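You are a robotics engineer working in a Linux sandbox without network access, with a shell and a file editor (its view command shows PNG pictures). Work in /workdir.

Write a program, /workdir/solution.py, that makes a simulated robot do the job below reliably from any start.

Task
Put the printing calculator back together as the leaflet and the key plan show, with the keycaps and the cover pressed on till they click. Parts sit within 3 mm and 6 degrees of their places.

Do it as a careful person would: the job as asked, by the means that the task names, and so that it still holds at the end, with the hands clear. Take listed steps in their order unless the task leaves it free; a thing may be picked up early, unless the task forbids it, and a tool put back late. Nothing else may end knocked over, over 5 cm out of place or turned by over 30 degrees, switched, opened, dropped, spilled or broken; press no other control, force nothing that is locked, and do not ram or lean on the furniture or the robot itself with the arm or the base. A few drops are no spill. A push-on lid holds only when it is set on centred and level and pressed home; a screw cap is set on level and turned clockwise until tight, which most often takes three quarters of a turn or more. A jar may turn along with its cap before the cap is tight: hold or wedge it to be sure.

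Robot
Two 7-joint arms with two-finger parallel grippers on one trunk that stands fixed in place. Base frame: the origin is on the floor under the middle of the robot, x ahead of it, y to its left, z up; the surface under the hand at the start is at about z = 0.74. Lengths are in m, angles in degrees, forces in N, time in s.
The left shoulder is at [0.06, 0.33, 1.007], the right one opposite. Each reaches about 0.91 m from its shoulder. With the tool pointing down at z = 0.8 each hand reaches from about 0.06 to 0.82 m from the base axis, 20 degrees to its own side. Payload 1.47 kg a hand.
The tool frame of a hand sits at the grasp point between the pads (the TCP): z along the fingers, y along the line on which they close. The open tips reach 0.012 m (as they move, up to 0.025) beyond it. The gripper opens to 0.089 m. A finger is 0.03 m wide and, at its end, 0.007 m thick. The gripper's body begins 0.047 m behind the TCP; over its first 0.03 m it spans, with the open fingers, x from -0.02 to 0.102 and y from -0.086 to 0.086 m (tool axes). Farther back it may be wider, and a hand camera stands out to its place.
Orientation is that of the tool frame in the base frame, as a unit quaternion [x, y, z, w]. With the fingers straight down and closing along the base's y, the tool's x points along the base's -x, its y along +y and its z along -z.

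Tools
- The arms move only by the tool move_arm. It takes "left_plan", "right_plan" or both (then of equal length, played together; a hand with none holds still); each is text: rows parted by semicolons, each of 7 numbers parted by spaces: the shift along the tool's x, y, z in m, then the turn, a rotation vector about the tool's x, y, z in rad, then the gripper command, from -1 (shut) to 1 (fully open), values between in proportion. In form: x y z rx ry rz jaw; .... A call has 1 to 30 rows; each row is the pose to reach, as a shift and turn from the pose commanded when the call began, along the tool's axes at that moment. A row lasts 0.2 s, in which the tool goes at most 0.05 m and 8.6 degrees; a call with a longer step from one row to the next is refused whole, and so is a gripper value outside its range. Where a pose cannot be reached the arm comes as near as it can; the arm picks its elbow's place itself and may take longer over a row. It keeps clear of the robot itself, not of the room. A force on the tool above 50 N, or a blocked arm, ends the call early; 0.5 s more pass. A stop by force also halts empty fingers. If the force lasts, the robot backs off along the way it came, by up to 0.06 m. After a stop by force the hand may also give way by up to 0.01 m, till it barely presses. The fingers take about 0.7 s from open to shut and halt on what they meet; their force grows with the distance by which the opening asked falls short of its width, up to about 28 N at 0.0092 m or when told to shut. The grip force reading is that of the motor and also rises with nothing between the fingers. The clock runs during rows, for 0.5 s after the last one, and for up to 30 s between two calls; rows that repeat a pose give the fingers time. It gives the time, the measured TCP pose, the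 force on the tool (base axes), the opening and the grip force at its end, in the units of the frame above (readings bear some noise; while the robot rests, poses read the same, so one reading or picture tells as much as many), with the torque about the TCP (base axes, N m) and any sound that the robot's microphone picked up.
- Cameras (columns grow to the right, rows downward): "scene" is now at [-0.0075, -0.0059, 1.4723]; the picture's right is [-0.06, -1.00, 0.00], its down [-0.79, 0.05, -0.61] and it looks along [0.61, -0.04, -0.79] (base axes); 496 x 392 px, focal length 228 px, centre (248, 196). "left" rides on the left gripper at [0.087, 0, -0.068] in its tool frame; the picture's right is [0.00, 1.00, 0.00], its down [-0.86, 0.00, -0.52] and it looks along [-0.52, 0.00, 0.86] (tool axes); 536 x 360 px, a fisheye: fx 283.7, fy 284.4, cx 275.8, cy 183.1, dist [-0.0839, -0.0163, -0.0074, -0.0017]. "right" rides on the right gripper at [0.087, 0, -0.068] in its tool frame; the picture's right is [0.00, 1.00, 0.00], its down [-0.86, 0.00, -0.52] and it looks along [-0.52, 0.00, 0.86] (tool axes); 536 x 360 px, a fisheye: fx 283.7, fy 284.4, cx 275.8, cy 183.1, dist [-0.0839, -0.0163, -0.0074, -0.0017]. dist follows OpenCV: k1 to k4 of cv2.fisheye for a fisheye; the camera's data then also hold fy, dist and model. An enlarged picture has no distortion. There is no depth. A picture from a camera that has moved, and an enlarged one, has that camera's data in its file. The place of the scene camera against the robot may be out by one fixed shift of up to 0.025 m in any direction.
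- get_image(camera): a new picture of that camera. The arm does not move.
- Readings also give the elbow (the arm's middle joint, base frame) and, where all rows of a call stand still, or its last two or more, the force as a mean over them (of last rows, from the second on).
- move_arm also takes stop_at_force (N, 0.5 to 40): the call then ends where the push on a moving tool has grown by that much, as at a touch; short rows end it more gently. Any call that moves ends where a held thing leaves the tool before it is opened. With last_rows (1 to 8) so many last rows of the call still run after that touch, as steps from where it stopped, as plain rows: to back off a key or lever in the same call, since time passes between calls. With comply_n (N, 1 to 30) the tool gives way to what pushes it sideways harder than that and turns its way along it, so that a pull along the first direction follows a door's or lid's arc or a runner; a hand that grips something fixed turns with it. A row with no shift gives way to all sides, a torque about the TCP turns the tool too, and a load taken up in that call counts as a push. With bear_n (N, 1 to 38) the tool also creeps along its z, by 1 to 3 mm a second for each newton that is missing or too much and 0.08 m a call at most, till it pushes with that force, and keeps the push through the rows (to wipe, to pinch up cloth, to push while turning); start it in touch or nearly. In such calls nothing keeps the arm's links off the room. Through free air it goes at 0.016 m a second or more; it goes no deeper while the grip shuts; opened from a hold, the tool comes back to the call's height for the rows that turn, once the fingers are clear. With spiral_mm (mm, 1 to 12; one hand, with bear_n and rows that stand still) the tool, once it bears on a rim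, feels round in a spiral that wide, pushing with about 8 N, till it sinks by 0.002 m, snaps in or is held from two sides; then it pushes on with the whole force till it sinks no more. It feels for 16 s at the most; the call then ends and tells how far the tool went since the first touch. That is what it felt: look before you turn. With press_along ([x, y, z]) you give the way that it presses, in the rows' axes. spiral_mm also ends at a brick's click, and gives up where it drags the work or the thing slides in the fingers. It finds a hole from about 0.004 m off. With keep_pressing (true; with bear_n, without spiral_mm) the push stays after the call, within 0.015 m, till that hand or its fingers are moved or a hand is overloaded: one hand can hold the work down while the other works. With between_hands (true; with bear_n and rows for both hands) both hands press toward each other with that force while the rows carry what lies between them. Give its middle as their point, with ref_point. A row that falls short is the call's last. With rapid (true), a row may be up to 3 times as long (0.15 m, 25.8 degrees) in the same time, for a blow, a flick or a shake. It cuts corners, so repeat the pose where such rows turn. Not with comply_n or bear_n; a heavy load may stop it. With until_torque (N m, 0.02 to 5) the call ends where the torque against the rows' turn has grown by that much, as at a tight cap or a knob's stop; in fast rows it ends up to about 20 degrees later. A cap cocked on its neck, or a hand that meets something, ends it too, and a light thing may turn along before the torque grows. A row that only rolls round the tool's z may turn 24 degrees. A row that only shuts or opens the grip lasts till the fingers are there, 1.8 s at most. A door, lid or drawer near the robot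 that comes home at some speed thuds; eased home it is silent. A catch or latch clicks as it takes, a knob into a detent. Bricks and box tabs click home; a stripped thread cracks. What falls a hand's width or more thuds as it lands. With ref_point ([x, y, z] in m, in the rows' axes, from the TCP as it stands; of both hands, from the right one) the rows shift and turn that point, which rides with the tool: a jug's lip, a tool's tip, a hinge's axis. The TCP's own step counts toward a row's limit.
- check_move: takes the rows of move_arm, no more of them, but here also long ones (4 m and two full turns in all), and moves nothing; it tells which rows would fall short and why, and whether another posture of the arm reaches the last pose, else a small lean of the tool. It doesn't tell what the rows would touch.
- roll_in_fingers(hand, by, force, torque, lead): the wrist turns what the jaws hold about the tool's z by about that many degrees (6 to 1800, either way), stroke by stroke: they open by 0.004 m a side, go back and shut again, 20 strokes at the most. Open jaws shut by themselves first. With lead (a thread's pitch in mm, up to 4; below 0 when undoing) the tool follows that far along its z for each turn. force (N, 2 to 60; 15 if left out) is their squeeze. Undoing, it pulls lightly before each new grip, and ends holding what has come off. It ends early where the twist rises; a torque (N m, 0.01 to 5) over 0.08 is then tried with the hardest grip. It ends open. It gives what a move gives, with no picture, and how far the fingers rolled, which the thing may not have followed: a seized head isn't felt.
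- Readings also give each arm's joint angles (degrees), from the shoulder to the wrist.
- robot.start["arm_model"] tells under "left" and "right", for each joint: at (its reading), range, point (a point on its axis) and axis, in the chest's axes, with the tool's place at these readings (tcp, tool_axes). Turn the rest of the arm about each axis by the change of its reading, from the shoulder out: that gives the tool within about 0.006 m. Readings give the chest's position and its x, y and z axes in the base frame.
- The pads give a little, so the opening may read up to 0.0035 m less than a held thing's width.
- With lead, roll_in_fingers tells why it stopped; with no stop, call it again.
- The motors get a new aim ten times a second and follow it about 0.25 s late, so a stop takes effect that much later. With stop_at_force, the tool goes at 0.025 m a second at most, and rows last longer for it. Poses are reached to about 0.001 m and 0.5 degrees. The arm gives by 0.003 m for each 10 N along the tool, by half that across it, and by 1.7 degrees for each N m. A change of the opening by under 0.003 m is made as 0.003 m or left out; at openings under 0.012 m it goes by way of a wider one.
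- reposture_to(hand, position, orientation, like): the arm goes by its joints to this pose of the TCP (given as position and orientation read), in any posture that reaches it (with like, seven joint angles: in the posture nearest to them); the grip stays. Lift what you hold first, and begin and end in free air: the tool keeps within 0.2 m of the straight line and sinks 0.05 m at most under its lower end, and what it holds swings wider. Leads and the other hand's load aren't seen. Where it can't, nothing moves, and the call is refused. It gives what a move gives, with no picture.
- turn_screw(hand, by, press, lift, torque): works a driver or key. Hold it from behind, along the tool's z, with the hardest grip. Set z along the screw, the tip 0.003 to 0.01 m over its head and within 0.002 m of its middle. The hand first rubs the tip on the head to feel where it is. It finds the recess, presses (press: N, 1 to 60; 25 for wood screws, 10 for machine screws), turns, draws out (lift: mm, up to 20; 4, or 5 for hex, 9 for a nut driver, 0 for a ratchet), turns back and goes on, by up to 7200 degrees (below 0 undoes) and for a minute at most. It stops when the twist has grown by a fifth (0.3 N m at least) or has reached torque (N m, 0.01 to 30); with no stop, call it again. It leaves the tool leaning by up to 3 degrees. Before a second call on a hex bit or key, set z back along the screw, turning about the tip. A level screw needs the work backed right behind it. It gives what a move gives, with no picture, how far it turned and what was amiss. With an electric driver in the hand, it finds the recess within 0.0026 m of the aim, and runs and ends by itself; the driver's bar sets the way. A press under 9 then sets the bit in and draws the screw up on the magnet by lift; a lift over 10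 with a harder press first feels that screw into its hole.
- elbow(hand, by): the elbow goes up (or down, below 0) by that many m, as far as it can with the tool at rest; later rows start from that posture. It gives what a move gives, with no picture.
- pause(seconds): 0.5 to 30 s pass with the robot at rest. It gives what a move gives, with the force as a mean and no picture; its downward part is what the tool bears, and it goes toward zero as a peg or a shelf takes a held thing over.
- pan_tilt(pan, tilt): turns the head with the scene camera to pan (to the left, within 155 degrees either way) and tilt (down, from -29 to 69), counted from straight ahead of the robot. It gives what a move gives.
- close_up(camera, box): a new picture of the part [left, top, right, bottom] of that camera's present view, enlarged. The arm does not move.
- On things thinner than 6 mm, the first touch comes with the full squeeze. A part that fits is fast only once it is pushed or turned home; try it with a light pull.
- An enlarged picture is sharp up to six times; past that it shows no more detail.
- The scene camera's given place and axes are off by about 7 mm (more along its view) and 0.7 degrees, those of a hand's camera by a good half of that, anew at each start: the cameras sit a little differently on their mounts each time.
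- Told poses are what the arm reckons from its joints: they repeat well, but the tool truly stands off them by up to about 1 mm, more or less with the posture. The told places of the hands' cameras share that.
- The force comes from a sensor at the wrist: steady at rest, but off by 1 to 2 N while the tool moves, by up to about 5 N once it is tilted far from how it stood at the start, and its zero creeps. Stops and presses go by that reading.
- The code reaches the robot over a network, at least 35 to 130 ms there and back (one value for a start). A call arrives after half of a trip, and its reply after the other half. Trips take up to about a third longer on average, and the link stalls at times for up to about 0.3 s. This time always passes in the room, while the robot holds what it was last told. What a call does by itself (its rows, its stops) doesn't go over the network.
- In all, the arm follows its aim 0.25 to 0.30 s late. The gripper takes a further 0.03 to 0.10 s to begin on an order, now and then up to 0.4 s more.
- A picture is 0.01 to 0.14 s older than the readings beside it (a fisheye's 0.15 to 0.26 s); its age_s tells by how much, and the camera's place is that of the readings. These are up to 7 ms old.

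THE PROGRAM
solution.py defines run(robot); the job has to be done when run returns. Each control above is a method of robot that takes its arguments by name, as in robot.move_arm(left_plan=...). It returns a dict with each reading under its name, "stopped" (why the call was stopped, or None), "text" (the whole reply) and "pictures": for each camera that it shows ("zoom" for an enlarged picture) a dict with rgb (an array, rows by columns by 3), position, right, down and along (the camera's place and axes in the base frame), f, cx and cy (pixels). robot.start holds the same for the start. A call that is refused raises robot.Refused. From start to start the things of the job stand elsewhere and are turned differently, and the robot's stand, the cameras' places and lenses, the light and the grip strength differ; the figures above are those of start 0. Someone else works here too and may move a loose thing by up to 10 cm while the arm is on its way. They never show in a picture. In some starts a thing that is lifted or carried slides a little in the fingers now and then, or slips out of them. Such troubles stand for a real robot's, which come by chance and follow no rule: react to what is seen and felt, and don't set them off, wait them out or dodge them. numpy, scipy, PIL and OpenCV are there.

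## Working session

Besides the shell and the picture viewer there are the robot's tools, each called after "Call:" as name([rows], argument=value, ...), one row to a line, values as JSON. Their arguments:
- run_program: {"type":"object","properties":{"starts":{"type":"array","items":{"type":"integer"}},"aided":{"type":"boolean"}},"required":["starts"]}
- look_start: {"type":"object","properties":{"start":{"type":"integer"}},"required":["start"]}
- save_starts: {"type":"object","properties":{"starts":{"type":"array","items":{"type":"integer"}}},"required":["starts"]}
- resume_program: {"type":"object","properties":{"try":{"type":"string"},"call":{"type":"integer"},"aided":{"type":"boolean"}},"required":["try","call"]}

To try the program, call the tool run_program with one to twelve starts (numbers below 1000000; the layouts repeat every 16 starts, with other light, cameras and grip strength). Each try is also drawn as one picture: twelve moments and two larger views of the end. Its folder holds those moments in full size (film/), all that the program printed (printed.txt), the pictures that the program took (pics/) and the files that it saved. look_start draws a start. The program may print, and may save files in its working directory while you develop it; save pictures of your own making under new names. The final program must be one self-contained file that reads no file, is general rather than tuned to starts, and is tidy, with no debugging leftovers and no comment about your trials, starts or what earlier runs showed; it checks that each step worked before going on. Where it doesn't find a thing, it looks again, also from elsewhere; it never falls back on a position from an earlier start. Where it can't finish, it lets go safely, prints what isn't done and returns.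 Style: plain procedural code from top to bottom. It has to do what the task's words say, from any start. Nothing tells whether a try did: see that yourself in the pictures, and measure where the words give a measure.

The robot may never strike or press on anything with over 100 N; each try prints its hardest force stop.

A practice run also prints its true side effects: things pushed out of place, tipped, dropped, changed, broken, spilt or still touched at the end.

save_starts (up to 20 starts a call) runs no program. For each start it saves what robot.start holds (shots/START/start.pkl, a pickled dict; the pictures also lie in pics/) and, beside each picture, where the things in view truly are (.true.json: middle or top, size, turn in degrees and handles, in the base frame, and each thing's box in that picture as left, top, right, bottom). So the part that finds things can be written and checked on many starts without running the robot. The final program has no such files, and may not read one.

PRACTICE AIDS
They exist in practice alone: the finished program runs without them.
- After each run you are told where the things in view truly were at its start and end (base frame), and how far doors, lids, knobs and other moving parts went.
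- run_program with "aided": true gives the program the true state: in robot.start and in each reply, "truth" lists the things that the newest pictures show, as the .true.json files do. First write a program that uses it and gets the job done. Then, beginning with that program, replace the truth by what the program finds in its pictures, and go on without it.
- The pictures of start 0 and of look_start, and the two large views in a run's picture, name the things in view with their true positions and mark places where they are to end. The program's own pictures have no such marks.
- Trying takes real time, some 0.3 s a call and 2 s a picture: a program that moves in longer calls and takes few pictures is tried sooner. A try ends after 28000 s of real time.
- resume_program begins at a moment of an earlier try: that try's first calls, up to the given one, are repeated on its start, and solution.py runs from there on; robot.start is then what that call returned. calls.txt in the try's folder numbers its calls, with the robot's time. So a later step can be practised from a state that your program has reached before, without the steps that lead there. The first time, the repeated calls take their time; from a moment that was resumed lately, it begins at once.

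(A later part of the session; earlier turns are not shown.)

```bash
cd /workdir && cat src/a_geo.py src/b_arm.py src/c_cam.py src/d_models.py
```

```text
"""Reassembles the printing calculator: platen, cartridge, cover, roll, then the keycaps row by row.

Lengths are in millimetres and angles in degrees; poses are 4 x 4 matrices in the base frame.
"""
from functools import cache
from itertools import product
from types import SimpleNamespace

import cv2
import numpy as np
from numpy.linalg import inv, norm
from scipy.optimize import least_squares
from scipy.spatial.transform import Rotation

TABLE = 740.0
HANDS = ("left", "right")
SIDE = {"left": 1, "right": -1}
OTHER = {"left": "right", "right": "left"}


# ---------------------------------------------------------------- poses

def frame(position=(0, 0, 0), rotation=np.eye(3)):
    pose = np.eye(4)
    pose[:3, :3], pose[:3, 3] = rotation, position
    return pose


def shift(x=0.0, y=0.0, z=0.0):
    return frame((x, y, z))


def turn(axis, angle):
    return frame(rotation=Rotation.from_euler(axis, angle, degrees=True).as_matrix())


def twist(six):
    return frame(six[:3], Rotation.from_rotvec(np.radians(six[3:])).as_matrix())


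def untwist(pose):
    return np.r_[pose[:3, 3], np.degrees(Rotation.from_matrix(pose[:3, :3]).as_rotvec())]


def apply(pose, points):
    return np.asarray(points, float) @ pose[:3, :3].T + pose[:3, 3]


def blend(a, b, part):
    return a @ twist(untwist(inv(a) @ b) * part)


def apart(a, b):
    """Distance and angle between two poses."""
    six = untwist(inv(a) @ b)
    return norm(six[:3]), norm(six[3:])


def nearest(poses, to):
    """The one of the poses that is turned least against the given one."""
    return min(poses, key=lambda pose: apart(pose, to)[1])


def unit(vector):
    return np.asarray(vector, float) / norm(vector)


def heading(pose):
    return np.degrees(np.arctan2(pose[1, 0], pose[0, 0]))


def on_table(x, y, yaw=0.0):
    return shift(x, y, TABLE) @ turn("z", yaw)


# ---------------------------------------------------------------- moving the arms

UPPER_ARM, FOREARM, WRIST_BEHIND, WRIST_BESIDE = 297.7, 351.2, 247.0, 76.0
SHOULDER_CRANK, ELBOW_CRANK = 10.2, 22.95
MOST_STRETCH, MOST_SPIN = 641.0, 158.0
FULL_GAP = 89.0
TRAVEL_HEIGHT = TABLE + 160
DOWN = np.array([0.0, 0.0, -1.0])


def tool_pose(job, hand):
    rotation = Rotation.from_quat(job.reading[hand + "_orientation"]).as_matrix()
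    return frame(np.array(job.reading[hand + "_position"]) * 1000, rotation)


def finger_gap(job, hand):
    return job.reading[hand + "_finger_gap"] * 1000


def tip_length(gap):
    """How far the fingertips reach beyond the TCP at this opening."""
    return np.sqrt(50.3 ** 2 - ((gap - 21) / 2) ** 2) - 25.2


def wrist(job, hand, poses):
    """Distance from shoulder to wrist, and angle of the last joint, for each tool pose."""
    out = poses[..., :3, 3] - WRIST_BEHIND * poses[..., :3, 2] - job.shoulder[hand]
    x, y, z = np.einsum("...i,...ij->j...", out, poses[..., :3, :3])
    return np.hypot(np.hypot(x, y) - WRIST_BESIDE, z), np.degrees(np.arctan2(y, x))


def reaches(job, hand, poses):
    stretch, spin = wrist(job, hand, poses)
    return (200 < stretch) & (stretch < MOST_STRETCH) & (abs(spin) < MOST_SPIN)


def tool_at(job, hand, position, pointing, spin):
    """The tool pose with this position, direction of the fingers and angle of the last joint."""
    z = unit(pointing)
    y = unit(np.cross(z, position - WRIST_BEHIND * z - job.shoulder[hand]))
    return frame(position, np.c_[np.cross(y, z), y, z]) @ turn("z", -spin)


def corner_angle(a, b, opposite):
    return np.degrees(np.arccos(np.clip((a * a + b * b - opposite ** 2) / (2 * a * b), -1, 1)))


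def posture(job, hand, pose):
    """Joint angles near those that reach the pose with the elbow up and the wrist not flipped."""
    stretch, spin = wrist(job, hand, pose)
    x, y, z = apply(pose @ turn("z", spin), (-WRIST_BESIDE, 0, -WRIST_BEHIND)) - job.shoulder[hand]
    bearing, rise, lean = np.degrees(np.arctan2((y, z, pose[:2, 2] @ unit((x, y))), (x, np.hypot(x, y), -pose[2, 2])))
    shoulder = 90 - rise - corner_angle(UPPER_ARM, stretch, FOREARM) - SHOULDER_CRANK
    elbow = corner_angle(UPPER_ARM, FOREARM, stretch) - ELBOW_CRANK
    return [-SIDE[hand] * bearing, shoulder, 0, 180 - elbow, 0, elbow - shoulder - lean, SIDE[hand] * spin]


def swing(job, hand, poses):
    """Takes the tool to the last of the poses by the arm's joints, or through all of them if that is refused."""
    goal = poses[-1]
    try:
        job.reading = job.robot.reposture_to(
            hand=hand, position=(goal[:3, 3] / 1000).tolist(), like=[float(v) for v in posture(job, hand, goal)],
            orientation=Rotation.from_matrix(goal[:3, :3]).as_quat().tolist())
    except job.robot.Refused:
        P("   REFUSED", goal[:3, 3], np.round(posture(job, hand, goal)), job.reading[hand + "_joint angles"])  # DBG
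        return follow(job, hand, poses)
    job.aim[hand] = tool_pose(job, hand) if job.reading["stopped"] else goal
    if VERBOSE: P("   swing", hand[0], job.reading["time"], goal[:3, 3], np.round(posture(job, hand, goal)), np.round(job.reading[hand + "_joint angles"]), apart(goal, tool_pose(job, hand)))  # DBG
    return not job.reading["stopped"]


def follow(job, hand, poses, gap=None, pace=40.0, **options):
    """Moves the tool through the poses on straight lines; tells whether it arrived."""
    if gap is not None:
        job.gap[hand] = gap
    jaw = job.gap[hand] / FULL_GAP * 2 - 1
    steps, last = [], job.aim[hand]
    for pose in poses:
        distance, angle = apart(last, pose)
        count = int(max(distance / pace, angle / 8)) + 1
        steps += [blend(last, pose, (i + 1) / count) for i in range(count)]
        last = pose
    steps += [last] * 2
    for first in range(0, len(steps), 21):
        batch = steps[first:first + 21]
        rows = [untwist(inv(job.aim[hand]) @ step) for step in batch]
        plan = "; ".join(" ".join(f"{v:.5f}" for v in (*row[:3] / 1000, *np.radians(row[3:]), jaw)) for row in rows)
        job.reading = job.robot.move_arm(**{hand + "_plan": plan}, **options)
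        job.heard += str(job.reading.get("heard", ""))
        if job.reading["stopped"] or "out of reach" in job.reading["text"]:
            job.aim[hand] = tool_pose(job, hand)
            return False
        job.aim[hand] = batch[-1]
    return True


# ---------------------------------------------------------------- pictures

WOOD = np.array([150.0, 103.0, 58.0])


def camera_pose(picture):
    axes = Rotation.from_matrix(np.c_[picture["right"], picture["down"], picture["along"]]).as_matrix()
    return frame(np.array(picture["position"]) * 1000, axes)


def lens_pixels(lens, points):
    """Where points, given in the camera's frame, lie in its whole picture."""
    x, y, z = points.T
    aside = np.hypot(x, y) + 1e-9
    angle = np.arctan2(aside, z)
    bent = angle * np.polyval(np.r_[lens["dist"][::-1], 1], angle ** 2) if "dist" in lens else np.tan(angle)
    return np.c_[x, y] * (lens["f"] * bent / aside)[:, None] + (lens["cx"], lens["cy"])


def close_up(job, camera, points):
    """An enlarged picture that holds the points, with the camera's pose and the blocks of the gripper in front of it."""
    lens = job.lens[camera]
    told = tool_pose(job, camera) @ job.seat[camera] if camera in HANDS else camera_pose(lens)
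    seen = apply(inv(told @ job.mount[camera]), points)
    seen[:, 2] = np.maximum(seen[:, 2], norm(seen[:, :2], axis=1) / 0.9)
    spots = lens_pixels(lens, seen)
    size = np.array(lens["rgb"].shape[1::-1])
    low, high = np.clip(spots.min(0), 0, size), np.clip(spots.max(0), 0, size)
    half = np.clip(high - low, size[0] / 6, size) / 2
    middle = np.clip((low + high) / 2, half, size - half)
    reply = job.robot.close_up(camera=camera, box=[int(v) for v in np.r_[middle - half, middle + half]])
    picture = reply["pictures"]["zoom"]
    return SimpleNamespace(told=camera_pose(picture), pose=camera_pose(picture) @ job.mount[camera], f=picture["f"],
                           centre=np.array([picture["cx"], picture["cy"]]),
                           image=cv2.GaussianBlur(picture["rgb"].astype(np.float32), (0, 0), 0.8),
                           gripper=own_gripper(job, camera) if camera in HANDS else [])


def pixels(view, points, pose=np.eye(4)):
    seen = apply(inv(view.pose) @ pose, points)
    return seen[..., :2] / np.maximum(seen[..., 2:], 1) * view.f + view.centre


def sample(image, spots):
    count = spots.size // 2
    sheet = np.resize((spots - 0.5).astype(np.float32), (count // 512 + 1, 512, 2))
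    values = cv2.remap(image, sheet, None, cv2.INTER_LINEAR, borderMode=cv2.BORDER_REPLICATE)
    return values.reshape(-1, *image.shape[2:])[:count].reshape(spots.shape[:-1] + image.shape[2:])


def projection(view):
    """The matrix that takes a direction from the camera to its column and row in the view's image."""
    return np.c_[np.eye(3, 2) * view.f, (*view.centre - 0.5, 1)] @ view.pose[:3, :3].T


def top_view(views, low, high):
    """The views, all taken from one point, redrawn as one that looks straight down on a rectangle of the table.

    Each of its pixels spans a millimetre; ground tells where they lie.
    """
    eye = views[0].pose[:3, 3]
    x, y = np.meshgrid(np.float32(np.arange(low[0], high[0]) + 0.5), np.float32(np.arange(high[1], low[1], -1) - 0.5))
    top = SimpleNamespace(pose=shift(*eye) @ turn("x", 180), f=eye[2] - TABLE, gripper=views[0].gripper,
                          centre=np.array([eye[0] - low[0], high[1] - eye[1]]),
                          ground=np.dstack([x, y, np.full_like(x, TABLE)]), image=np.zeros((*x.shape, 3), np.float32))
    best = np.zeros_like(x)
    for view in views:
        warp = projection(top) @ inv(projection(view))
        border = np.pad(np.zeros(np.subtract(view.image.shape[:2], 2), bool), 1, constant_values=True)
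        inside = cv2.warpPerspective(distance_map(border), warp, x.shape[::-1])
        blurred = cv2.GaussianBlur(view.image, (0, 0), 0.4 * view.f / norm(eye - (x.mean(), y.mean(), TABLE)))
        np.copyto(top.image, cv2.warpPerspective(blurred, warp, x.shape[::-1]), where=(inside > best)[..., None])
        best = np.maximum(best, inside)
    top.seen, top.colours = best > 0, colour_maps(top.image)
    return top


# ---------------------------------------------------------------- what the things look like

LIGHTER, DARKER, PURPLER = (1, 1, 1), (-1, -1, -1), (1, -2, 1)
STEMS = {key: (x, y) for row, y in zip(("7 8 9", "4 5 6", "1 2 3", "0 00 ."), (-22.4, -49.4, -76.4, -103.4))
         for key, x in zip(row.split(), (-58, -31, -4))}

# Outlines of the legends as x,y in steps of 0.0504 mm, the ink on the left; a slash parts two outlines.
LEGENDS = {
    "0": "-5,92 11,90 21,77 26,42 23,-10 14,-30 -1,-35 -14,-31 -24,-17 -28,17 -26,68 -17,87 / -8,119 -34,112 -51,91 "
         "-60,56 -61,10 -54,-23 -41,-47 -20,-60 8,-62 32,-53 49,-30 58,3 59,47 53,81 40,104 20,117",
    "00": "54,78 68,72 74,45 72,-4 58,-19 39,-13 33,14 34,57 40,73 / -54,78 -41,72 -35,50 -36,4 -42,-13 -56,-18 -70,-11 "
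          "-75,15 -74,58 -67,73 / 46,98 26,90 12,69 8,33 11,-2 21,-24 36,-35 56,-38 75,-33 89,-19 97,4 99,39 95,66 "
          "85,85 70,96 / -59,98 -78,93 -91,79 -99,56 -100,22 -96,-4 -87,-24 -72,-35 -50,-38 -31,-31 -17,-15 -10,8 -9,43 "
          "-15,70 -25,87 -38,95",
    ".": "4,36 -22,28 -36,8 -37,-12 -27,-30 -9,-41 9,-41 29,-29 40,-4 29,23",
    "1": "22,119 -12,119 -56,89 -56,63 -17,87 -13,84 -13,-32 -16,-36 -57,-36 -57,-61 63,-61 63,-36 25,-36 22,-31",
    "2": "-39,111 -56,93 -63,70 -30,67 -18,89 2,93 19,85 22,64 13,47 -44,-5 -63,-33 -63,-59 59,-59 59,-33 -20,-32 "
         "-21,-23 45,34 57,63 53,92 38,110 13,119 -16,119",
    "3": "-18,118 -42,109 -57,92 -62,73 -30,71 -20,88 -2,93 15,88 22,75 20,57 8,46 -20,43 -20,19 12,15 25,2 25,-17 "
         "17,-30 0,-34 -20,-30 -33,-9 -63,-12 -64,-18 -55,-39 -35,-55 -9,-61 23,-59 48,-46 61,-19 56,13 26,32 51,50 "
         "57,77 50,98 34,112 12,119",
    "4": "13,86 12,1 -37,1 -40,6 / 6,119 -69,2 -70,-20 -68,-24 12,-24 13,-60 41,-61 45,-58 45,-25 69,-23 69,0 45,2 "
         "45,119",
    "5": "-52,119 -54,116 -60,21 -28,20 -11,32 8,32 23,19 28,-3 21,-24 5,-34 -19,-32 -33,-13 -65,-16 -61,-31 -48,-48 "
         "-26,-59 6,-61 30,-55 48,-42 59,-24 62,0 59,24 47,45 27,57 1,60 -26,50 -23,90 -19,94 51,94 51,119",
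    "6": "-6,28 18,24 27,2 23,-24 6,-36 -15,-31 -27,-8 -24,16 / -3,120 -29,112 -49,91 -60,60 -62,15 -57,-18 -43,-43 "
         "-23,-57 2,-61 28,-57 48,-43 58,-21 60,7 52,32 32,50 1,54 -29,38 -25,70 -11,90 10,93 26,76 55,80 46,102 "
         "28,116",
    "7": "59,119 -62,119 -62,91 21,91 24,87 -16,22 -33,-24 -37,-60 -3,-61 11,8 59,93",
    "8": "-14,22 11,22 26,8 26,-21 14,-36 -10,-37 -27,-25 -28,5 / -13,95 7,96 20,86 23,63 14,48 -9,46 -23,57 -24,82 / "
         "-21,118 -47,106 -60,83 -56,55 -33,34 -57,17 -64,-9 -58,-36 -40,-53 -14,-61 16,-60 42,-51 58,-31 62,-4 54,19 "
         "31,35 51,51 58,74 52,98 36,112 13,119",
    "9": "-5,94 16,86 25,59 18,37 -2,28 -21,35 -30,57 -25,83 / -9,120 -34,114 -51,101 -61,81 -63,51 -53,23 -32,6 -3,4 "
         "27,20 21,-15 7,-32 -15,-34 -30,-16 -60,-20 -50,-43 -32,-57 -2,-62 27,-54 46,-33 57,-1 59,45 53,80 40,104 "
         "19,117",
}


def block(x0, x1, y0, y1, z0, z1):
    return np.array([[x, y, z] for x in (x0, x1) for y in (y0, y1) for z in (z0, z1)], float)


def box(size, centre=(0, 0, 0)):
    return block(-1, 1, -1, 1, -1, 1) * size / 2 + centre


def grid(xs, ys, z):
    return np.array([[x, y, z] for x in xs for y in ys], float)


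def rounded(size, radius, centre=(0, 0, 0)):
    a, b = np.meshgrid(*[np.linspace(0, np.pi / 2, 5)] * 2)
    corner = np.stack([np.cos(a) * np.cos(b), np.sin(a) * np.cos(b), np.sin(b)], -1).reshape(-1, 3) * radius
    return np.vstack([(corner + np.array(size) / 2 - radius) * sign for sign in box(2)]) + centre


def disc(radius, z=0.0, count=48):
    angle = np.linspace(0, 2 * np.pi, count, endpoint=False)
    return np.c_[radius * np.cos(angle), radius * np.sin(angle), np.full(count, z)]


def cylinder(x0, x1, radius):
    return np.vstack([disc(radius, x0), disc(radius, x1)])[:, ::-1]


def rim(x, y, z):
    """Points along the four sides of a rectangle."""
    along = np.linspace(-0.8, 0.8, 5)
    return np.vstack([grid(along * x, (-y, y), z), grid((-x, x), along * y, z)])


def edge(points, step=None, weight=1.0, flat=False, behind=()):
    """An outline to be matched: that of the points' hull, or the flat polygon itself.

    step is its change of colour, and behind lists the blocks of the same thing that may hide it.
    """
    return SimpleNamespace(points=np.asarray(points, float), step=step, weight=weight, flat=flat, behind=behind)


def legend_outlines(key):
    outlines = [np.array([point.split(",") for point in text.split()], float) * 0.0504 for text in LEGENDS[key].split("/")]
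    return [np.c_[points[::-1], np.full(len(points), 7.7)] for points in outlines]


RED_BAR = edge(block(-4.06, 4.06, -5.83, -4.62, 7.7, 7.7), (0, -1, -1))
CAP_BODY = np.vstack([rounded((18, 18, 15), 2.1), block(-7.2, 7.2, -7.2, 7.2, 7.7, 7.7)])
COVER_BODY = np.vstack([rounded((150, 56, 28.6), 2.6), block(-75, 75, -28, 28, -14.3, -14.3)])

FALLS = [turn("x", 180), turn("x", 90), turn("x", -90), turn("y", 90), turn("y", -90)]
FACES_UP = [np.eye(4)] + FALLS
ANY_TURNS = [frame(rotation=axes) for axes in Rotation.random(100, 1).as_matrix()]

# A part has its origin in its middle, the calculator and the wooden rest have it on the table.
# looks: points on the thing, with the colours that they show.
# holds: for each way to grip it, the heading of the pads, its width between them, their depth and their shift.
# rim, free: how far above its seat it first meets the calculator, and where it may be let go.
# clear: the share of its outlines that shows when it is between the fingers.
# falls: the ways in which it may have turned over when it has been dropped.
KINDS = {
    "platen": SimpleNamespace(
        size=np.array([85, 16, 16]), period=180, grain=2.0, rim=15, free=0, clear=0.64, round=True, clicks=False, falls=[],
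        looks=[("black slate", grid(np.linspace(-30, 30, 9), (-4, 0, 4), 0)),
               ("white grey slate", grid((-39, -36, 36, 39), [0], 0))],
        edges=[edge(cylinder(-32.3, 32.3, 8), DARKER), edge(cylinder(32.3, 42.5, 3), None, 0.5, behind=[box((63, 14, 14))]),
               edge(cylinder(-42.5, -32.3, 3), None, 0.5, behind=[box((63, 14, 14))])],
        holds=[(0, 16, depth, along) for depth in (13, 10.5) for along in (0, -12, 12)]),
    "cartridge": SimpleNamespace(
        size=np.array([26, 30, 22.2]), period=180, grain=1.5, rim=8, free=0, clear=0.8, round=False, clicks=False, falls=FALLS,
        looks=[("purple", rim(10.5, 12.5, 11))],
        edges=[edge(rounded((26, 30, 22.2), 1.1)), edge(disc(7, 11.2), LIGHTER, behind=[box((24, 28, 20.4))])],
        holds=[(yaw, width, 11, along) for along in (0, -8, 8) for yaw, width in ((0, 30), (90, 26))]),
    "cover": SimpleNamespace(
        size=np.array([150, 56, 28.6]), period=360, grain=3.0, rim=5.5, free=1.5, clear=0.75, round=False, clicks=True, falls=[],
        looks=[("slate black", grid(np.linspace(-70, 70, 7), (-10, 3, 23), 14)),
               ("red wood", grid(np.linspace(-60, 60, 7), [-19], 14))],
        edges=[edge(COVER_BODY), edge(block(-68, 68, -22, -16, 14.4, 14.4), (1, 0.2, -0.3)),
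               edge(block(-56, 8, 12, 17, 14.4, 14.4), DARKER)],
        holds=[(0, 56, depth, along) for depth in (11, 7) for along in (0, -20, 20)]),
    "roll": SimpleNamespace(
        size=np.array([57, 48, 48]), period=180, grain=2.5, rim=18, free=0, clear=0.72, round=True, clicks=False, falls=FALLS[4:],
        looks=[("white grey", np.vstack([rim(25, 20, 0), grid((-25, 0, 25), [0], 21), grid((-25, 25), [0], -15)]))],
        edges=[edge(cylinder(-28.5, 28.5, 24), (-0.3, 0.2, 1))],
        holds=[(90, 57, 27, 0), (0, 48, 30, 0)]),
    "cap": SimpleNamespace(
        size=np.array([18, 18, 15]), period=90, grain=1.5, rim=10.5, free=7.2, clear=0.88, round=False, clicks=True, falls=FALLS,
        looks=[("white grey", rim(7, 7, 7))],
        edges=[edge(CAP_BODY, (0.2, 0.5, 1))],
        holds=[(yaw, 18, depth, along) for depth in (10, 6.5) for along in (0, -8, 8) for yaw in (0, 90)]),
    "holder": SimpleNamespace(
        size=np.array([33.2, 37.2, 8]), period=360, round=False, holds=[(0, 37.2, 6.5, 0), (90, 33.2, 6.5, 0)]),
    "calculator": SimpleNamespace(
        size=np.array([170, 244, 0]), period=360, grain=5.0,
        looks=[("black slate", grid((-72, -44, -17, 15), (-36, -63, -90), 36)),
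               ("grey", grid((25, 50, 75), (70, 90, 110), 30)), ("blue", grid((33, 60), (-72, -90, -108), 39)),
               ("red", grid([33], (-22, -49), 39)), ("wood", rim(97, 133, 15))]),
    "rest": SimpleNamespace(
        size=np.array([200, 60, 0]), period=360, grain=2.5,
        looks=[("shade", grid((-75, -25), (-10, 10), 5)), ("shade", grid((32, 50, 68), (-21.5, 21.5), 4)),
               ("wood", rim(92, 24, 4))]),
}

# Where each part belongs on the calculator, in the order of the leaflet.
SEATS = {"platen": shift(-24, 30, 43.6), "cartridge": shift(44.1, 30, 41.1), "cover": shift(0, 30, 45),
         "roll": shift(-24, 92, 54), **{key: shift(x, y, 40) for key, (x, y) in STEMS.items()}}

FUNCTION_KEYS = [((33, -22.4), 18, (1, 0.4, 0)), ((60, -22.4), 18, LIGHTER), ((33, -49.4), 18, (1, 0, 0)),
                 ((60, -49.4), 18, LIGHTER), ((33, -89.9), 45, (0, 0.4, 1)), ((60, -89.9), 45, (0, 0.4, 1))]
CALCULATOR_EDGES = [edge(block(-75.05, 76.08, -117.3, -8.16, 30.2, 30.2), DARKER),
                    edge(block(29.3, 36.1, -48, -44.8, 46.1, 46.1), LIGHTER)]
CALCULATOR_EDGES += [edge(rounded((18, length, 15), 2.1, (*at, 38.5)), step, 0.4) for at, length, step in FUNCTION_KEYS]
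BAY = edge(block(-69.1, 69.1, 6.07, 53.92, 30.3, 30.3), DARKER)
STEM = np.vstack([grid((-a, a), (-b, b), z) for a, b, z in
                  ((2, 2, 43), (3, 2, 42), (2, 3, 42), (3, 2, 34), (2, 3, 34), (2, 2, 33))])
CASE, HOLDER = block(-85, 85, -122, 120, 0, 30), shift(44.1, 30, 34)
CALCULATOR_BLOCKS = [CASE, block(9, 15, 21, 39, 30, 50.6), block(-63, -57, 21, 39, 30, 50.6),
                     block(-58, 10, 70, 114, 30, 48), apply(HOLDER, box(KINDS["holder"].size))]
CALCULATOR_BLOCKS += [box((18, length, 16), (*at, 38)) for at, length, _ in FUNCTION_KEYS]
CALCULATOR_BLOCKS += [box((6, 6, 13), (*at, 36.5)) for at in STEMS.values()]
REST_BLOCKS = [block(-100, 100, -30, 30, 0, 4)] + [box((5, 5, 10), at) for at in grid((-75, -25), (-10, 10), 5)]
REST_BLOCKS += [box((50, 5, 10), at) for at in grid([50], (-21.5, 21.5), 5)]


def kind_of(name):
    return KINDS["cap" if name in STEMS else name]


def edges_of(name):
    """The outlines by which a part that is known by name is measured."""
    if name in STEMS:
        return [RED_BAR] + [edge(points, DARKER, flat=True) for points in legend_outlines(name)]
    return [edge(KINDS[name].edges[0].points)] if name == "roll" else KINDS[name].edges


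def size_in(name, pose):
    """The part's extent along the axes in which its pose is given."""
    return abs(pose[:3, :3]) @ kind_of(name).size


def tumbled(name, pose):
    return abs(pose[2, 0]) > 0.7 if kind_of(name).round else pose[2, 2] < 0.7


def aloft(name, pose):
    """Whether the part lies on something higher than the wooden rest."""
    return pose[2, 3] - size_in(name, pose)[2] / 2 > TABLE + 18


def lying(name, place, yaw, fall=np.eye(4)):
    """The pose of the part on the table at this place, after it has fallen over so."""
    return on_table(*place[:2], yaw) @ shift(z=size_in(name, fall)[2] / 2) @ fall
```

```bash
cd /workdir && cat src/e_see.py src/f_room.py
```

```text
# ---------------------------------------------------------------- finding things in pictures

PALETTE = {"wood": (145, 100, 56), "white": (205, 185, 145), "grey": (112, 118, 105), "slate": (65, 68, 64),
           "black": (38, 35, 29), "purple": (85, 42, 85), "red": (190, 75, 32), "blue": (42, 70, 118)}


def tones(rgb):
    r, g, b = np.moveaxis(np.log(np.asarray(rgb, np.float32) + 8), -1, 0)
    return np.stack([g / 0.3, (b - r) / 0.17, (g - (r + b) / 2) / 0.15], -1)


def colour_maps(image):
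    """For each colour of the palette, how much each pixel shows it, with the table's wood as the white balance."""
    lit = image[::3, ::3][image[::3, ::3, 0] > 25]
    wood = WOOD
    if len(lit):
        warmth = tones(lit)[:, 1]
        wood = np.median(lit[warmth < np.percentile(warmth, 15) + 0.7], axis=0)
    seen = tones(image * np.float32(WOOD / wood))
    likeness = np.array([(1 + ((seen - tones(rgb)) ** 2).sum(-1) / 4) ** -3 for rgb in PALETTE.values()])
    likeness /= likeness.sum(0)
    return dict(zip(PALETTE, likeness), ground=likeness[0])


def covered(view, blocks):
    """The pixels that the blocks cover."""
    mask = np.zeros(view.image.shape[:2], np.uint8)
    for pose, corners in blocks:
        cv2.fillConvexPoly(mask, cv2.convexHull(pixels(view, corners, pose).astype(np.int32)), 1)
    return mask > 0


def distance_map(mask):
    return cv2.distanceTransform((~mask).astype(np.uint8), cv2.DIST_L2, 5)


def grown(mask, by):
    return distance_map(mask) <= by


def shrunk(mask, by):
    return distance_map(~mask) > by


def known_parts(job):
    return {**job.loose, **{name: job.calculator @ SEATS[name] for name in job.fitted}}


def clutter_maps(job, view, name):
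    """Colour maps for a part that may lie on anything: all but its main colour is ground, and its likes are blanked."""
    maps, scale = colour_maps(view.image), view.f / (view.pose[2, 3] - TABLE)
    colours = kind_of(name).looks[0][0]
    main, *lesser = colours.split()
    likes = [(pose, box(kind_of(other).size)) for other, pose in known_parts(job).items()
             if kind_of(other).looks[0][0] == colours]
    blank = covered(view, likes + view.gripper) | grown(shrunk(maps["wood"] > 0.5, 8 * scale), 9 * scale)
    maps = {colour: picture * ~blank * (colour not in lesser) for colour, picture in maps.items()}
    return {**maps, "ground": 1 - maps[main]}


def shows(view, picture, points):
    """The values of a map of the view at these points; 0 outside it."""
    spots = pixels(view, points)
    return sample(picture, spots) * ((spots > 0) & (spots < picture.shape[::-1])).all(-1)


def spot(views, name, places, lifts=(0,), most=1):
    """The likeliest poses, with their scores, of a thing of this kind near one of the places (x, y).

    lifts are the heights above the table at which it may lie.
    """
    kind = kind_of(name)
    x, y, z = kind.size / 2
    centres = np.vstack([np.c_[places, np.full(len(places), TABLE + lift + z)] for lift in lifts])
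    if name != "rest":
        centres = centres[shows(views[0], views[0].colours["wood"], centres) < 0.8]
    if not len(centres):
        return []
    yaws = np.arange(0, kind.period, min(7.5, 200 * kind.grain / norm(kind.size[:2])))
    scores = np.zeros((len(yaws), len(centres)))
    for view in views:
        looks = [(sum(view.colours[colour] for colour in colours.split()), points) for colours, points in kind.looks]
        for score, yaw in zip(scores, yaws):
            shares = [shows(view, picture, centres[:, None] + apply(turn("z", yaw), points)).mean(1) for picture, points in looks]
            if z:
                around = [apply(turn("z", yaw), rim(x + 2 * kind.grain, y + 2 * kind.grain, at)) for at in (-z, z)]
                shares.append(shows(view, view.colours["ground"], centres[:, None, None] + around).max(1).mean(1))
            score += np.prod(np.add(shares, 0.05), axis=0) / len(views)
    found = []
    while len(found) < most and scores.max() > 0.1:
        i, j = np.unravel_index(scores.argmax(), scores.shape)
        found.append((scores[i, j], shift(*centres[j]) @ turn("z", yaws[i])))
        scores[:, norm(centres - centres[j], axis=1) < max(1.9 * y, x)] = 0
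    return found


def places_near(centre, radius, grain):
    steps = np.arange(-radius, radius + 0.1, grain)
    return grid(centre[0] + steps, centre[1] + steps, 0)[:, :2]


def hidden(eye, points, blocks):
    """Which points lie behind one of the blocks, each given as its pose and its corners."""
    behind = np.zeros(len(points), bool)
    for pose, corners in blocks:
        start, end = apply(inv(pose), points), apply(inv(pose), eye)
        low, high = (corners.min(0) - 0.6 - start) / (end - start), (corners.max(0) + 0.6 - start) / (end - start)
        enter, leave = np.minimum(low, high).max(1), np.maximum(low, high).min(1)
        behind |= (enter < leave) & (enter > 0) & (enter < 1)
    return behind


def outline(view, pose, shape):
    """Points along the outline of a shape as the view shows it, and the outward directions in the picture."""
    spots = pixels(view, shape.points, pose)
    order = np.arange(len(spots)) if shape.flat else cv2.convexHull(spots.astype(np.float32), returnPoints=False).ravel()
    order = np.r_[order, order[0]]
    sides = np.diff(spots[order], axis=0)
    lengths = norm(sides, axis=1) + 1e-9
    run = np.r_[0, np.cumsum(lengths)]
    at = np.arange(2, run[-1], max(4, run[-1] / 400))
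    side = np.searchsorted(run, at) - 1
    part = ((at - run[side]) / lengths[side])[:, None]
    points = shape.points[order[side]] * (1 - part) + shape.points[order[side + 1]] * part
    return points, np.c_[sides[side, 1], -sides[side, 0]] / lengths[side, None]


def find_edges(view, pose, shapes, reach, blocks):
    """For points on the shapes' outlines, the strongest fitting edge within reach in the picture."""
    found = []
    for shape in shapes:
        points, outward = outline(view, pose, shape)
        spots = pixels(view, points, pose)
        scale = view.f / np.maximum(apply(inv(view.pose) @ pose, points)[:, 2], 10)
        span = np.maximum(reach * scale, 2.5)[:, None]
        keep = ((spots > span) & (spots < view.image.shape[1::-1] - span)).all(1)
        in_front = [*blocks, *view.gripper, *((pose, own) for own in shape.behind)]
        keep[keep] = ~hidden(view.pose[:3, 3], apply(pose, points[keep]), in_front)
        if not keep.any():
            continue
        points, outward, spots, scale, span = points[keep], outward[keep], spots[keep], scale[keep], span[keep]
        across = np.linspace(-1, 1, int(np.clip(4 * span.max(), 11, 161)) | 1)
        offsets = span * across
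        profile = sample(view.image, spots[:, None] + offsets[..., None] * outward[:, None])
        slope = np.gradient(profile, axis=1) / (span[..., None] * (across[1] - across[0]))
        strength = norm(slope, axis=2) if shape.step is None else -slope @ unit(shape.step)
        best = (strength * (1 - 0.4 * across ** 2)).argmax(1)[:, None]
        peak = np.take_along_axis(strength, best, 1)
        share = np.clip(strength - 0.6 * peak, 0, None) * (abs(offsets - np.take_along_axis(offsets, best, 1)) < 2) + 1e-9
        at = spots + outward * ((share * offsets).sum(1) / share.sum(1))[:, None]
        clear = (peak[:, 0] > 2) & (best[:, 0] > 0) & (best[:, 0] < len(across) - 1)
        found.append((points, at, outward, shape.weight * clear * np.clip(peak[:, 0] / 12, 0.2, 1), scale))
    return [np.concatenate(column) for column in zip(*found)]


def misses(sightings, pose):
    """By how many pixels the outlines' points lie outside the edges that were found for them."""
    return np.concatenate([((pixels(view, points, pose) - at) * outward).sum(1) for view, points, at, outward, *_ in sightings])


def fit(views, pose, shapes, sigma, reaches, blocks=()):
    """Refines a pose till the shapes' outlines lie on the views' edges; also gives the share of them that does.

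    sigma tells how far the pose may be off, along and about its own axes.
    """
    prior, trust = pose, np.array(sigma, float) ** -2
    for reach in reaches:
        sightings = [(view, *found) for view in views if (found := find_edges(view, pose, shapes, reach, blocks))]
        if sum(np.count_nonzero(weight) for *_, weight, _ in sightings) < 8:
            return pose, 0.0
        weight, scale = np.hstack([sighting[4:] for sighting in sightings])
        for tolerance in (0.5, 0.5, 0.2, 0.2, 0.2):
            miss = misses(sightings, pose)
            slope = np.stack([misses(sightings, pose @ twist(step)) - miss for step in np.eye(6) * 0.01], 1) / 0.01
            noise = np.maximum(reach * scale * tolerance, 0.7)
            count = weight / (1 + (miss / noise) ** 2) ** 2 / noise ** 2 / 10
            pull = slope.T @ (count * miss) + trust * untwist(inv(prior) @ pose)
            pose = pose @ twist(-np.linalg.solve(slope.T @ (count[:, None] * slope) + np.diag(trust), pull))
    return pose, np.mean((weight > 0) & (abs(miss) < np.maximum(1.2, 0.3 * scale)))


def leeway(name, along, about):
    """A sigma for fit, with no turn about the axis of a round part."""
    return np.r_[np.ones(3) * along, np.array([0.001 if kind_of(name).round else 1, 1, 1]) * about]


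def face_picture(outlines):
    ink = np.zeros((280, 280), np.uint8)
    cv2.fillPoly(ink, [np.round(points[:, :2] * 20 + 139.5).astype(np.int32) for points in outlines], 255)
    return cv2.GaussianBlur(cv2.resize(ink, (56, 56), interpolation=cv2.INTER_AREA).astype(np.float32), (0, 0), 1)


FACES = {key: face_picture(legend_outlines(key) + [RED_BAR.points[[0, 2, 6, 4]]]) for key in LEGENDS}
FACES["socket"] = face_picture([box(6.5)[[0, 2, 6, 4]]])


def facing(view, pose):
    """How squarely the view sees the top of the part in this pose: from 1 to -1, where it sees the underside."""
    return unit(view.pose[:3, 3] - pose[:3, 3]) @ pose[:3, 2]


def read_key(view, pose):
    """The likeness, the legend (or "socket") and the full pose of the cap whose outline fits this pose."""
    if facing(view, pose) < 0:
        pose = pose @ turn("x", 180)
    steps = np.arange(-7.375, 7.5, 0.25)
    label = np.stack(np.broadcast_arrays(steps, steps[:, None], 7.7), -1)
    readings = []
    for yaw in (0, 90, 180, 270):
        ink = -sample(view.image, pixels(view, label, pose @ turn("z", yaw)))[..., 1]
        readings += [(cv2.matchTemplate(ink, picture, cv2.TM_CCOEFF_NORMED).max(), key, yaw) for key, picture in FACES.items()]
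    likeness, key, yaw = max(readings)
    if DEBUG: DEBUG.append(sorted(readings)[-2:])  # DBG
    return likeness, key, pose @ turn("z", yaw) @ turn("x", 180 * (key == "socket"))


NEARBY = (3, 3, 2, 0.3, 0.3, 1)


def fit_calculator(job, view, pose, sigma, reaches, blocks=()):
    """Fits the calculator, with the cover and the caps that are on it by now."""
    shapes = CALCULATOR_EDGES + [edge(STEM + (x, y, 0), LIGHTER) for key, (x, y) in STEMS.items() if key not in job.fitted]
    shapes += [] if "cover" in job.fitted else [BAY]
    for name in job.fitted:
        marks = edges_of(name) if name in STEMS else edges_of(name)[1:] if name == "cover" else []
        shapes += [edge(apply(SEATS[name], shape.points), shape.step, 0.3, shape.flat) for shape in marks]
    own = [(pose @ inv(job.calculator) @ at, corners) for at, corners in calculator_blocks(job)]
    return fit([view], pose, shapes, sigma, reaches, own + list(blocks))


def find_calculator(job, view, places):
    """The calculator's pose, if the view shows it standing near one of the places."""
    best, best_share = None, 0.6
    for _, guess in spot([view], "calculator", places):
        for start in sorted(places_near((0, 0), 20, 10), key=norm):
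            pose, share = fit_calculator(job, view, guess @ shift(*start), (10, 10, 10, 0.7, 0.7, 3), (7, 4, 2, 1, 0.6))
            if share > best_share:
                best, best_share = pose, share
            if share > 0.8:
                break
    P("   calculator found", best_share)  # DBG
    return best


# ---------------------------------------------------------------- room for the gripper

BOARD_HEIGHT, BOARD_SLOPE = 280.0, 0.6
GRIPPER_BODY = [block(-26, 26, -54, 54, -85, -47), block(26, 106, -17, 17, -100, -58), block(-58, 50, -54, 54, -250, -85)]


def finger_blocks(gap):
    tip, face = tip_length(gap), gap / 2
    finger = [block(-13, 13, face, face + 8, tip - 3, tip), block(-16, 16, face, face + 8, tip - 42, tip - 3),
              block(-8.5, 8.5, face + 8, face + 15, tip - 42, tip - 8),
              block(-10, 10, face, face + 35, tip - 62, tip - 46), block(-10, 10, face, face + 53, tip - 80, tip - 62)]
    return finger + [corners * (1, -1, 1) for corners in finger]


def lattice(corners, step):
    sides = [np.linspace(low, high, int((high - low) / step) + 2) for low, high in zip(corners.min(0), corners.max(0))]
    return np.array(list(product(*sides)))


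@cache
def gripper_points(gap):
    return np.vstack([lattice(corners, 5 if corners[:, 2].max() > 0 else 12) for corners in finger_blocks(gap)]
                     + [lattice(corners, 30) for corners in GRIPPER_BODY])


def own_gripper(job, hand):
    return [(tool_pose(job, hand), corners) for corners in finger_blocks(finger_gap(job, hand)) + GRIPPER_BODY[:1]]


def calculator_blocks(job):
    return ([(job.calculator, corners) for corners in CALCULATOR_BLOCKS]
            + [(job.calculator @ SEATS[name], box(kind_of(name).size)) for name in job.fitted])


def rest_blocks(job):
    return [] if job.rest is None else [(job.rest, corners) for corners in REST_BLOCKS]


def loose_blocks(job, but=None):
    return [(pose, box(kind_of(name).size)) for name, pose in job.loose.items() if name != but]


def obstacles(job, but=None):
    return calculator_blocks(job) + rest_blocks(job) + loose_blocks(job, but)


def distances(points, blocks):
    """How far each point is from the nearest of the blocks, each given as its pose and its corners."""
    least = np.full(len(points), np.inf)
    for pose, corners in blocks:
        local = (points - pose[:3, 3]) @ pose[:3, :3]
        outside = np.maximum(np.maximum(corners.min(0) - local, local - corners.max(0)), 0)
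        least = np.minimum(least, (outside ** 2).sum(1))
    return np.sqrt(least)


def board_distances(job, points):
    """How far each point is from the leaflet and the key plan, which lean back."""
    height = points[:, 2] - TABLE
    feet = points - np.outer(height, (BOARD_SLOPE, 0, 1))
    return np.where(height < BOARD_HEIGHT, sample(job.map.to_boards, pixels(job.map, feet)), np.inf)


def room(job, tool, gap, blocks):
    """The gripper's least distance from the table, the boards and the blocks."""
    points = apply(tool, gripper_points(gap))
    low = points[points[:, 2] < TABLE + 90]
    return min(points[:, 2].min() - TABLE, board_distances(job, points).min() - 5, distances(low, blocks).min(initial=99))


# ---------------------------------------------------------------- going from place to place

def drawn_in(job, hand, pose):
    """The pose, drawn toward the shoulder as far as the arm's reach and the boards demand."""
    step = shift(*unit((job.shoulder[hand] - pose[:3, 3])[:2]) * 4)
    for _ in range(40):
        clear = job.map is None or board_distances(job, apply(pose, gripper_points(FULL_GAP))).min() > 15
        if clear and wrist(job, hand, pose)[0] < MOST_STRETCH:
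            break
        pose = step @ pose
    return pose


def way_up(job, hand, pose):
    poses = [pose]
    while poses[-1][2, 3] < TRAVEL_HEIGHT - 1:
        poses.append(drawn_in(job, hand, shift(z=min(30, TRAVEL_HEIGHT - poses[-1][2, 3])) @ poses[-1]))
    return poses


def travel(job, hand, goal, gap=None):
    """Takes the tool over everything on the table to the goal, turning the way its last joint allows."""
    up, down = way_up(job, hand, job.aim[hand]), way_up(job, hand, goal)[::-1]
    a, b = up[-1], down[0]
    joint = job.reading[hand + "_joint angles"][6] * SIDE[hand]
    spin_a = joint + (wrist(job, hand, a)[1] - joint + 180) % 360 - 180
    spin_b = wrist(job, hand, b)[1]
    count = int(max(apart(a, b)[0] / 38, (abs(spin_b - spin_a) + apart(a, b)[0] / 8) / 7)) + 1
    across = [tool_at(job, hand, (a + t * (b - a))[:3, 3], (a + t * (b - a))[:3, 2], spin_a + t * (spin_b - spin_a))
              for t in np.arange(1, count) / count]
    across = [drawn_in(job, hand, pose) for pose in across] + [b]
    legs = np.array_split(np.array(across), min(int(apart(a, b)[0] / 320) + 1, len(across)))
    return ((len(up) == 1 or follow(job, hand, up[1:])) and all(swing(job, hand, leg) for leg in legs)
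            and follow(job, hand, down, gap, pace=30))


def park(job, hand):
    """Takes the hand out of the way of the other one and of the scene camera."""
    place = np.array([230, 580 * SIDE[hand], TABLE + 270])
    if norm(job.aim[hand][:3, 3] - place) > 10:
        spin = np.clip(job.reading[hand + "_joint angles"][6] * SIDE[hand], -90, 90)
        travel(job, hand, tool_at(job, hand, place, DOWN, spin))


def go(job, hand, goal, gap=None):
    park(job, OTHER[hand])
    return travel(job, hand, goal, gap)
```

```bash
cd /workdir && cat src/g_plan.py src/h_survey.py
```

```text
# ---------------------------------------------------------------- choosing grips

OPENING, HOVER = 8, 45.0
PITCHES = (0, 10, -10, 20, -20, 30, -30, 40, -40, 50, -50)


def tool_on(yaw, pitch, gap, spare):
    """The tool pose whose fingers end level with the origin, pitched about the line on which they close.

    The lower corner of pitched pads lies spare mm beyond the origin.
    """
    pose = turn("z", yaw) @ turn("y", 180 + pitch)
    side = np.sign(-pitch)
    corner = apply(pose, (13 * side, 0, tip_length(gap) - 3))
    return shift(*np.r_[unit(pose[:2, 0]) * side * spare, 3] - corner) @ pose


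def grip_at(pose, width, cost=0.0, opening=OPENING):
    """A way to hold a part: the tool's pose in the part's frame, the width between the pads, and their gap before."""
    return SimpleNamespace(pose=pose, width=width, cost=cost, gap=width + opening)


@cache
def grips_of(name):
    """The ways to hold a part that stands upright."""
    kind, grips = kind_of(name), []
    for (yaw, width, depth, along), flip, pitch in product(kind.holds, (0, 180), PITCHES):
        run = abs(apply(turn("z", yaw), kind.size)[0])
        pose = turn("z", yaw) @ shift(along, 0, kind.size[2] / 2 - depth) @ tool_on(flip, pitch, width, min(13, run / 4))
        grips.append(grip_at(pose, width, abs(along) / 15 + abs(depth - kind.holds[0][2]) / 4))
    return grips


@cache
def corner_grips(name):
    """Grips across a corner of the part, by which it can be turned from one face onto the next."""
    grips = []
    for yaw, over, flip, pitch in product(range(0, 360, 90), (0, 180), (0, 180), (35, 55)):
        axes = turn("z", yaw) @ turn("x", over)
        size = size_in(name, inv(axes))
        tool = turn("y", 180 + pitch) @ turn("z", flip)
        x, _, z = 4.2 - size / 2 - apply(tool, grid((-13, 13), [0], tip_length(size[1]) - 3)).min(0)
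        if size[1] + OPENING < FULL_GAP and not (kind_of(name).round and yaw % 180):
            grips.append(grip_at(axes @ shift(x, 0, z) @ tool, size[1]))
    return grips


@cache
def tight_grips(name, face):
    """Grips from this face with just the tips or corners of the pads, for a part that lies between other things."""
    grips = []
    for yaw, depth, along, flip, pitch in product((0, 90), (9, 6.5, 4.5), (0, -5, 5), (0, 180), PITCHES):
        axes = inv(FACES_UP[face]) @ turn("z", yaw)
        size = size_in(name, inv(axes))
        pose = axes @ shift(along, 0, size[2] / 2 - depth) @ tool_on(flip, pitch, size[1], 0)
        grips += [grip_at(pose, size[1], (9 - depth) / 1.5 + abs(along) / 10 + (OPENING - opening) / 4, opening)
                  for opening in (OPENING, 4)]
    return grips


def strain(job, hand, tools):
    """How awkward each pose is for this arm; infinite where it, or the hover above it, is out of reach."""
    stretch, spin = wrist(job, hand, tools)
    lean = np.degrees(np.arccos(np.clip(-tools[..., 2, 2], -1, 1)))
    across = np.maximum(-SIDE[hand] * tools[..., 1, 3], 0)
    cost = (lean / 10 + 4 * np.maximum(-tools[..., 2, 0], 0) + (spin / 130) ** 2 + np.maximum(stretch - 610, 0) / 30
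            + (across / 150) ** 2)
    return np.where(reaches(job, hand, tools) & reaches(job, hand, shift(z=HOVER) @ tools) & (lean < 68), cost, np.inf)


def cramp(job, tool, gap, blocks):
    """How tight it is round the gripper; infinite where it would touch something."""
    space = room(job, tool, gap, blocks)
    return np.inf if space < 0.5 else max(4 - space, 0) / 2


def alike(name, pose):
    """The poses in which the part lies just as it does in this one."""
    rolls = (0, 15, -15) if kind_of(name).round else (0,)
    turns = (0,) if name in STEMS else range(0, 360, kind_of(name).period)
    return [pose @ turn("z", yaw) @ turn("x", roll) for yaw in turns for roll in rolls]


def plan(job, name, start, goal, grips=None):
    """The easiest way to carry a part from the start to the goal; None if there is none."""
    grips = grips or (corner_grips(name) if tumbled(name, start) or tumbled(name, goal) else grips_of(name))
    poses = [np.array(alike(name, end)) for end in (start, goal)]
    tools = [np.array([options @ grip.pose for grip in grips]) for options in poses]
    costs = np.array([strain(job, hand, tools[0])[:, :, None] + strain(job, hand, tools[1])[:, None] for hand in HANDS])
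    costs += [[[[grip.cost + 2 * job.failed.count((hand, id(grip)))]] for grip in grips] for hand in HANDS]
    blocks = obstacles(job, but=name)
    tightness = cache(lambda end, g, i: cramp(job, tools[end][g, i], grips[g].gap, blocks))
    best, best_cost = None, np.inf
    for h, g, i, j in zip(*np.unravel_index(costs.argsort(None), costs.shape)):
        cost = costs[h, g, i, j]
        for end, option in enumerate((i, j)):
            if cost < best_cost:
                cost += tightness(end, g, option)
        if cost < best_cost:
            best_cost = cost
            best = SimpleNamespace(cost=cost, name=name, hand=HANDS[h], grip=grips[g], start=poses[0][i], goal=poses[1][j])
    return best


def way_to_seat(job, name, start):
    return plan(job, name, start, job.calculator @ shift(z=kind_of(name).free) @ SEATS[name])


def free_places(job, name, keep_clear):
    """A few places on the table with room for the part and for the gripper round it, the handiest first."""
    size = kind_of(name).size
    places = grid(range(300, 701, 20), range(-480, 481, 20), TABLE + size[2] / 2)
    borders = np.minimum(shows(job.map, job.map.to_edge, places), shows(job.map, job.map.to_boards, places))
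    space = np.minimum(distances(places, obstacles(job, but=name) + keep_clear), borders - 30) - norm(size[:2]) / 2
    costs = np.maximum(45 - space, 0) / 8 + norm(places[:, :2] - (480, 0), axis=1) / 100
    costs[space < 15] = np.inf
    chosen = []
    while len(chosen) < 5 and costs.min() < np.inf:
        chosen.append(places[costs.argmin()])
        costs[norm(places - chosen[-1], axis=1) < 90] = np.inf
    return chosen


def cost_of(way):
    return way.cost if way else np.inf


def way_aside(job, name, keep_clear=(), falls=FACES_UP[:1], onward=lambda pose: 0, grips=None):
    """The easiest way to a free place on the table, counting what onward gives as the cost of going on from there."""
    best, best_cost = None, np.inf
    turns = range(0, 360 if name in STEMS else kind_of(name).period, 45)
    for (rank, place), fall, yaw in product(enumerate(free_places(job, name, list(keep_clear))), falls, turns):
        goal = lying(name, place, heading(job.loose[name]) + yaw, fall)
        way = plan(job, name, job.loose[name], goal, grips)
        cost = cost_of(way) + rank / 2
        if cost < best_cost:
            cost += onward(goal)
        if cost < best_cost:
            best, best_cost = way, cost
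    return best


def way_upright(job, name):
    """A way to lay a fallen part upright, or else onto a side from which it can be."""
    def onward(pose):
        return min(cost_of(plan(job, name, pose, lying(name, pose[:3, 3], yaw))) for yaw in range(0, 360, 45))

    return way_aside(job, name) or way_aside(job, name, falls=FALLS[1:], onward=onward)


def way_out(job, name):
    """A way to lift a small part from between other things and to lay it on the table with the same face up."""
    if kind_of(name).size.max() > 40:
        return None
    start, blocks = job.loose[name], obstacles(job, but=name)
    face = np.argmax([fall[2, :3] @ start[2, :3] for fall in FACES_UP])
    grips = [grip for grip in tight_grips(name, face) if cramp(job, start @ grip.pose, grip.gap, blocks) < np.inf]
    grips = sorted(grips, key=lambda grip: grip.cost)[:150]
    return way_aside(job, name, falls=[FACES_UP[face]], grips=grips) if grips else None


# ---------------------------------------------------------------- the table as the scene camera shows it

MAP_LOW, MAP_HIGH, FARTHEST = (220, -680), (1040, 620), 950


def places_in(view, mask, name):
    kind = kind_of(name)
    axes = [np.arange(low, high, kind.grain) for low, high in zip(MAP_LOW, MAP_HIGH)]
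    centres = np.stack(np.meshgrid(*axes, TABLE + kind.size[2] / 2), -1).reshape(-1, 3)
    return centres[shows(view, mask.astype(np.float32), centres) > 0.5, :2]


def picture_table(job, pan):
    for hand in HANDS:
        park(job, hand)
    job.robot.pan_tilt(pan=pan, tilt=52)
    job.lens["scene"] = job.robot.get_image(camera="scene")["pictures"]["scene"]
    return [close_up(job, "scene", block(x0, x1, y, y + 440, TABLE, TABLE + 50))
            for x0, x1 in ((240, 580), (580, 1020)) for y in (-670, -250, 170)]


def find_rest(top, taken):
    """The pose of the wooden rest, which shows by the shaded sides of its pegs and rails; None if it doesn't."""
    green = top.image[..., 1]
    shade = np.clip((cv2.medianBlur(green.astype(np.uint8), 15) / (green + 1) - 1.03) / 0.1, 0, 1)
    shade *= ~grown(shrunk(taken, 4), 12) & (top.to_edge > 25) & (top.ground[..., 0] < FARTHEST)
    top.colours["shade"] = cv2.GaussianBlur(shade.astype(np.float32), (0, 0), 1.5)
    busy = cv2.GaussianBlur(top.colours["shade"], (0, 0), 35)
    found = spot([top], "rest", places_in(top, busy > 0.35 * busy.max(), "rest"))
    P("   rest", found and found[0][0])  # DBG
    return found[0][1] if found and found[0][0] > 0.15 else None


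def map_table(job, pan):
    """Notes where the table, the calculator, the boards and the rest are, with the head turned by pan.

    Gives the view from above, with the islands where parts may lie; None if the calculator doesn't show.
    """
    top = top_view(picture_table(job, pan), MAP_LOW, MAP_HIGH)
    wood = (top.colours["wood"] > 0.5) & top.seen
    bare = top.ground[shrunk(wood, 12)][::7]
    table = grown(covered(top, [(np.eye(4), np.vstack([bare, bare * (0, 1, 1) + (MAP_HIGH[0], 0, 0)]))]), 12)
    top.to_edge = distance_map(~table)
    pose = find_calculator(job, top, places_in(top, grown(cv2.blur(top.colours["blue"], (9, 9)) > 0.6, 120), "calculator"))
    if pose is None and (job.map is None or fit_calculator(job, top, job.calculator, NEARBY, (3, 2, 1, 0.6))[1] < 0.4):
        return None
    if pose is not None and (np.array(apart(pose, job.calculator)) > (8, 1.5)).any():
        job.calculator = pose
    solid = table & ~wood & ~grown(covered(top, calculator_blocks(job)), 3)
    core = grown(shrunk(table & ~grown(shrunk(~solid, 7), 7), 48), 48)
    boards = shrunk(core, 25) | grown(core, 25) & solid & (top.colours["slate"] < 0.3)
    top.islands = solid & ~boards & (top.to_edge > 8) & (top.ground[..., 0] < FARTHEST)
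    rest = find_rest(top, solid | ~table | covered(top, calculator_blocks(job)))
    job.rest = job.rest if rest is None else rest
    job.map = SimpleNamespace(pose=top.pose, f=top.f, centre=top.centre, to_edge=top.to_edge, to_boards=distance_map(boards))
    return top


def leads_in(view, mask, names):
    """Where loose parts of these kinds seem to lie within the mask: a list of kinds and poses."""
    leads = []
    for name in names:
        for score, pose in spot([view], name, places_in(view, mask, name), most=14 if name == "cap" else 1):
            if score > 0.45:
                leads.append((name, pose))
                mask = mask & ~covered(view, [(pose, box(kind_of(name).size + 4))])
    return leads
```

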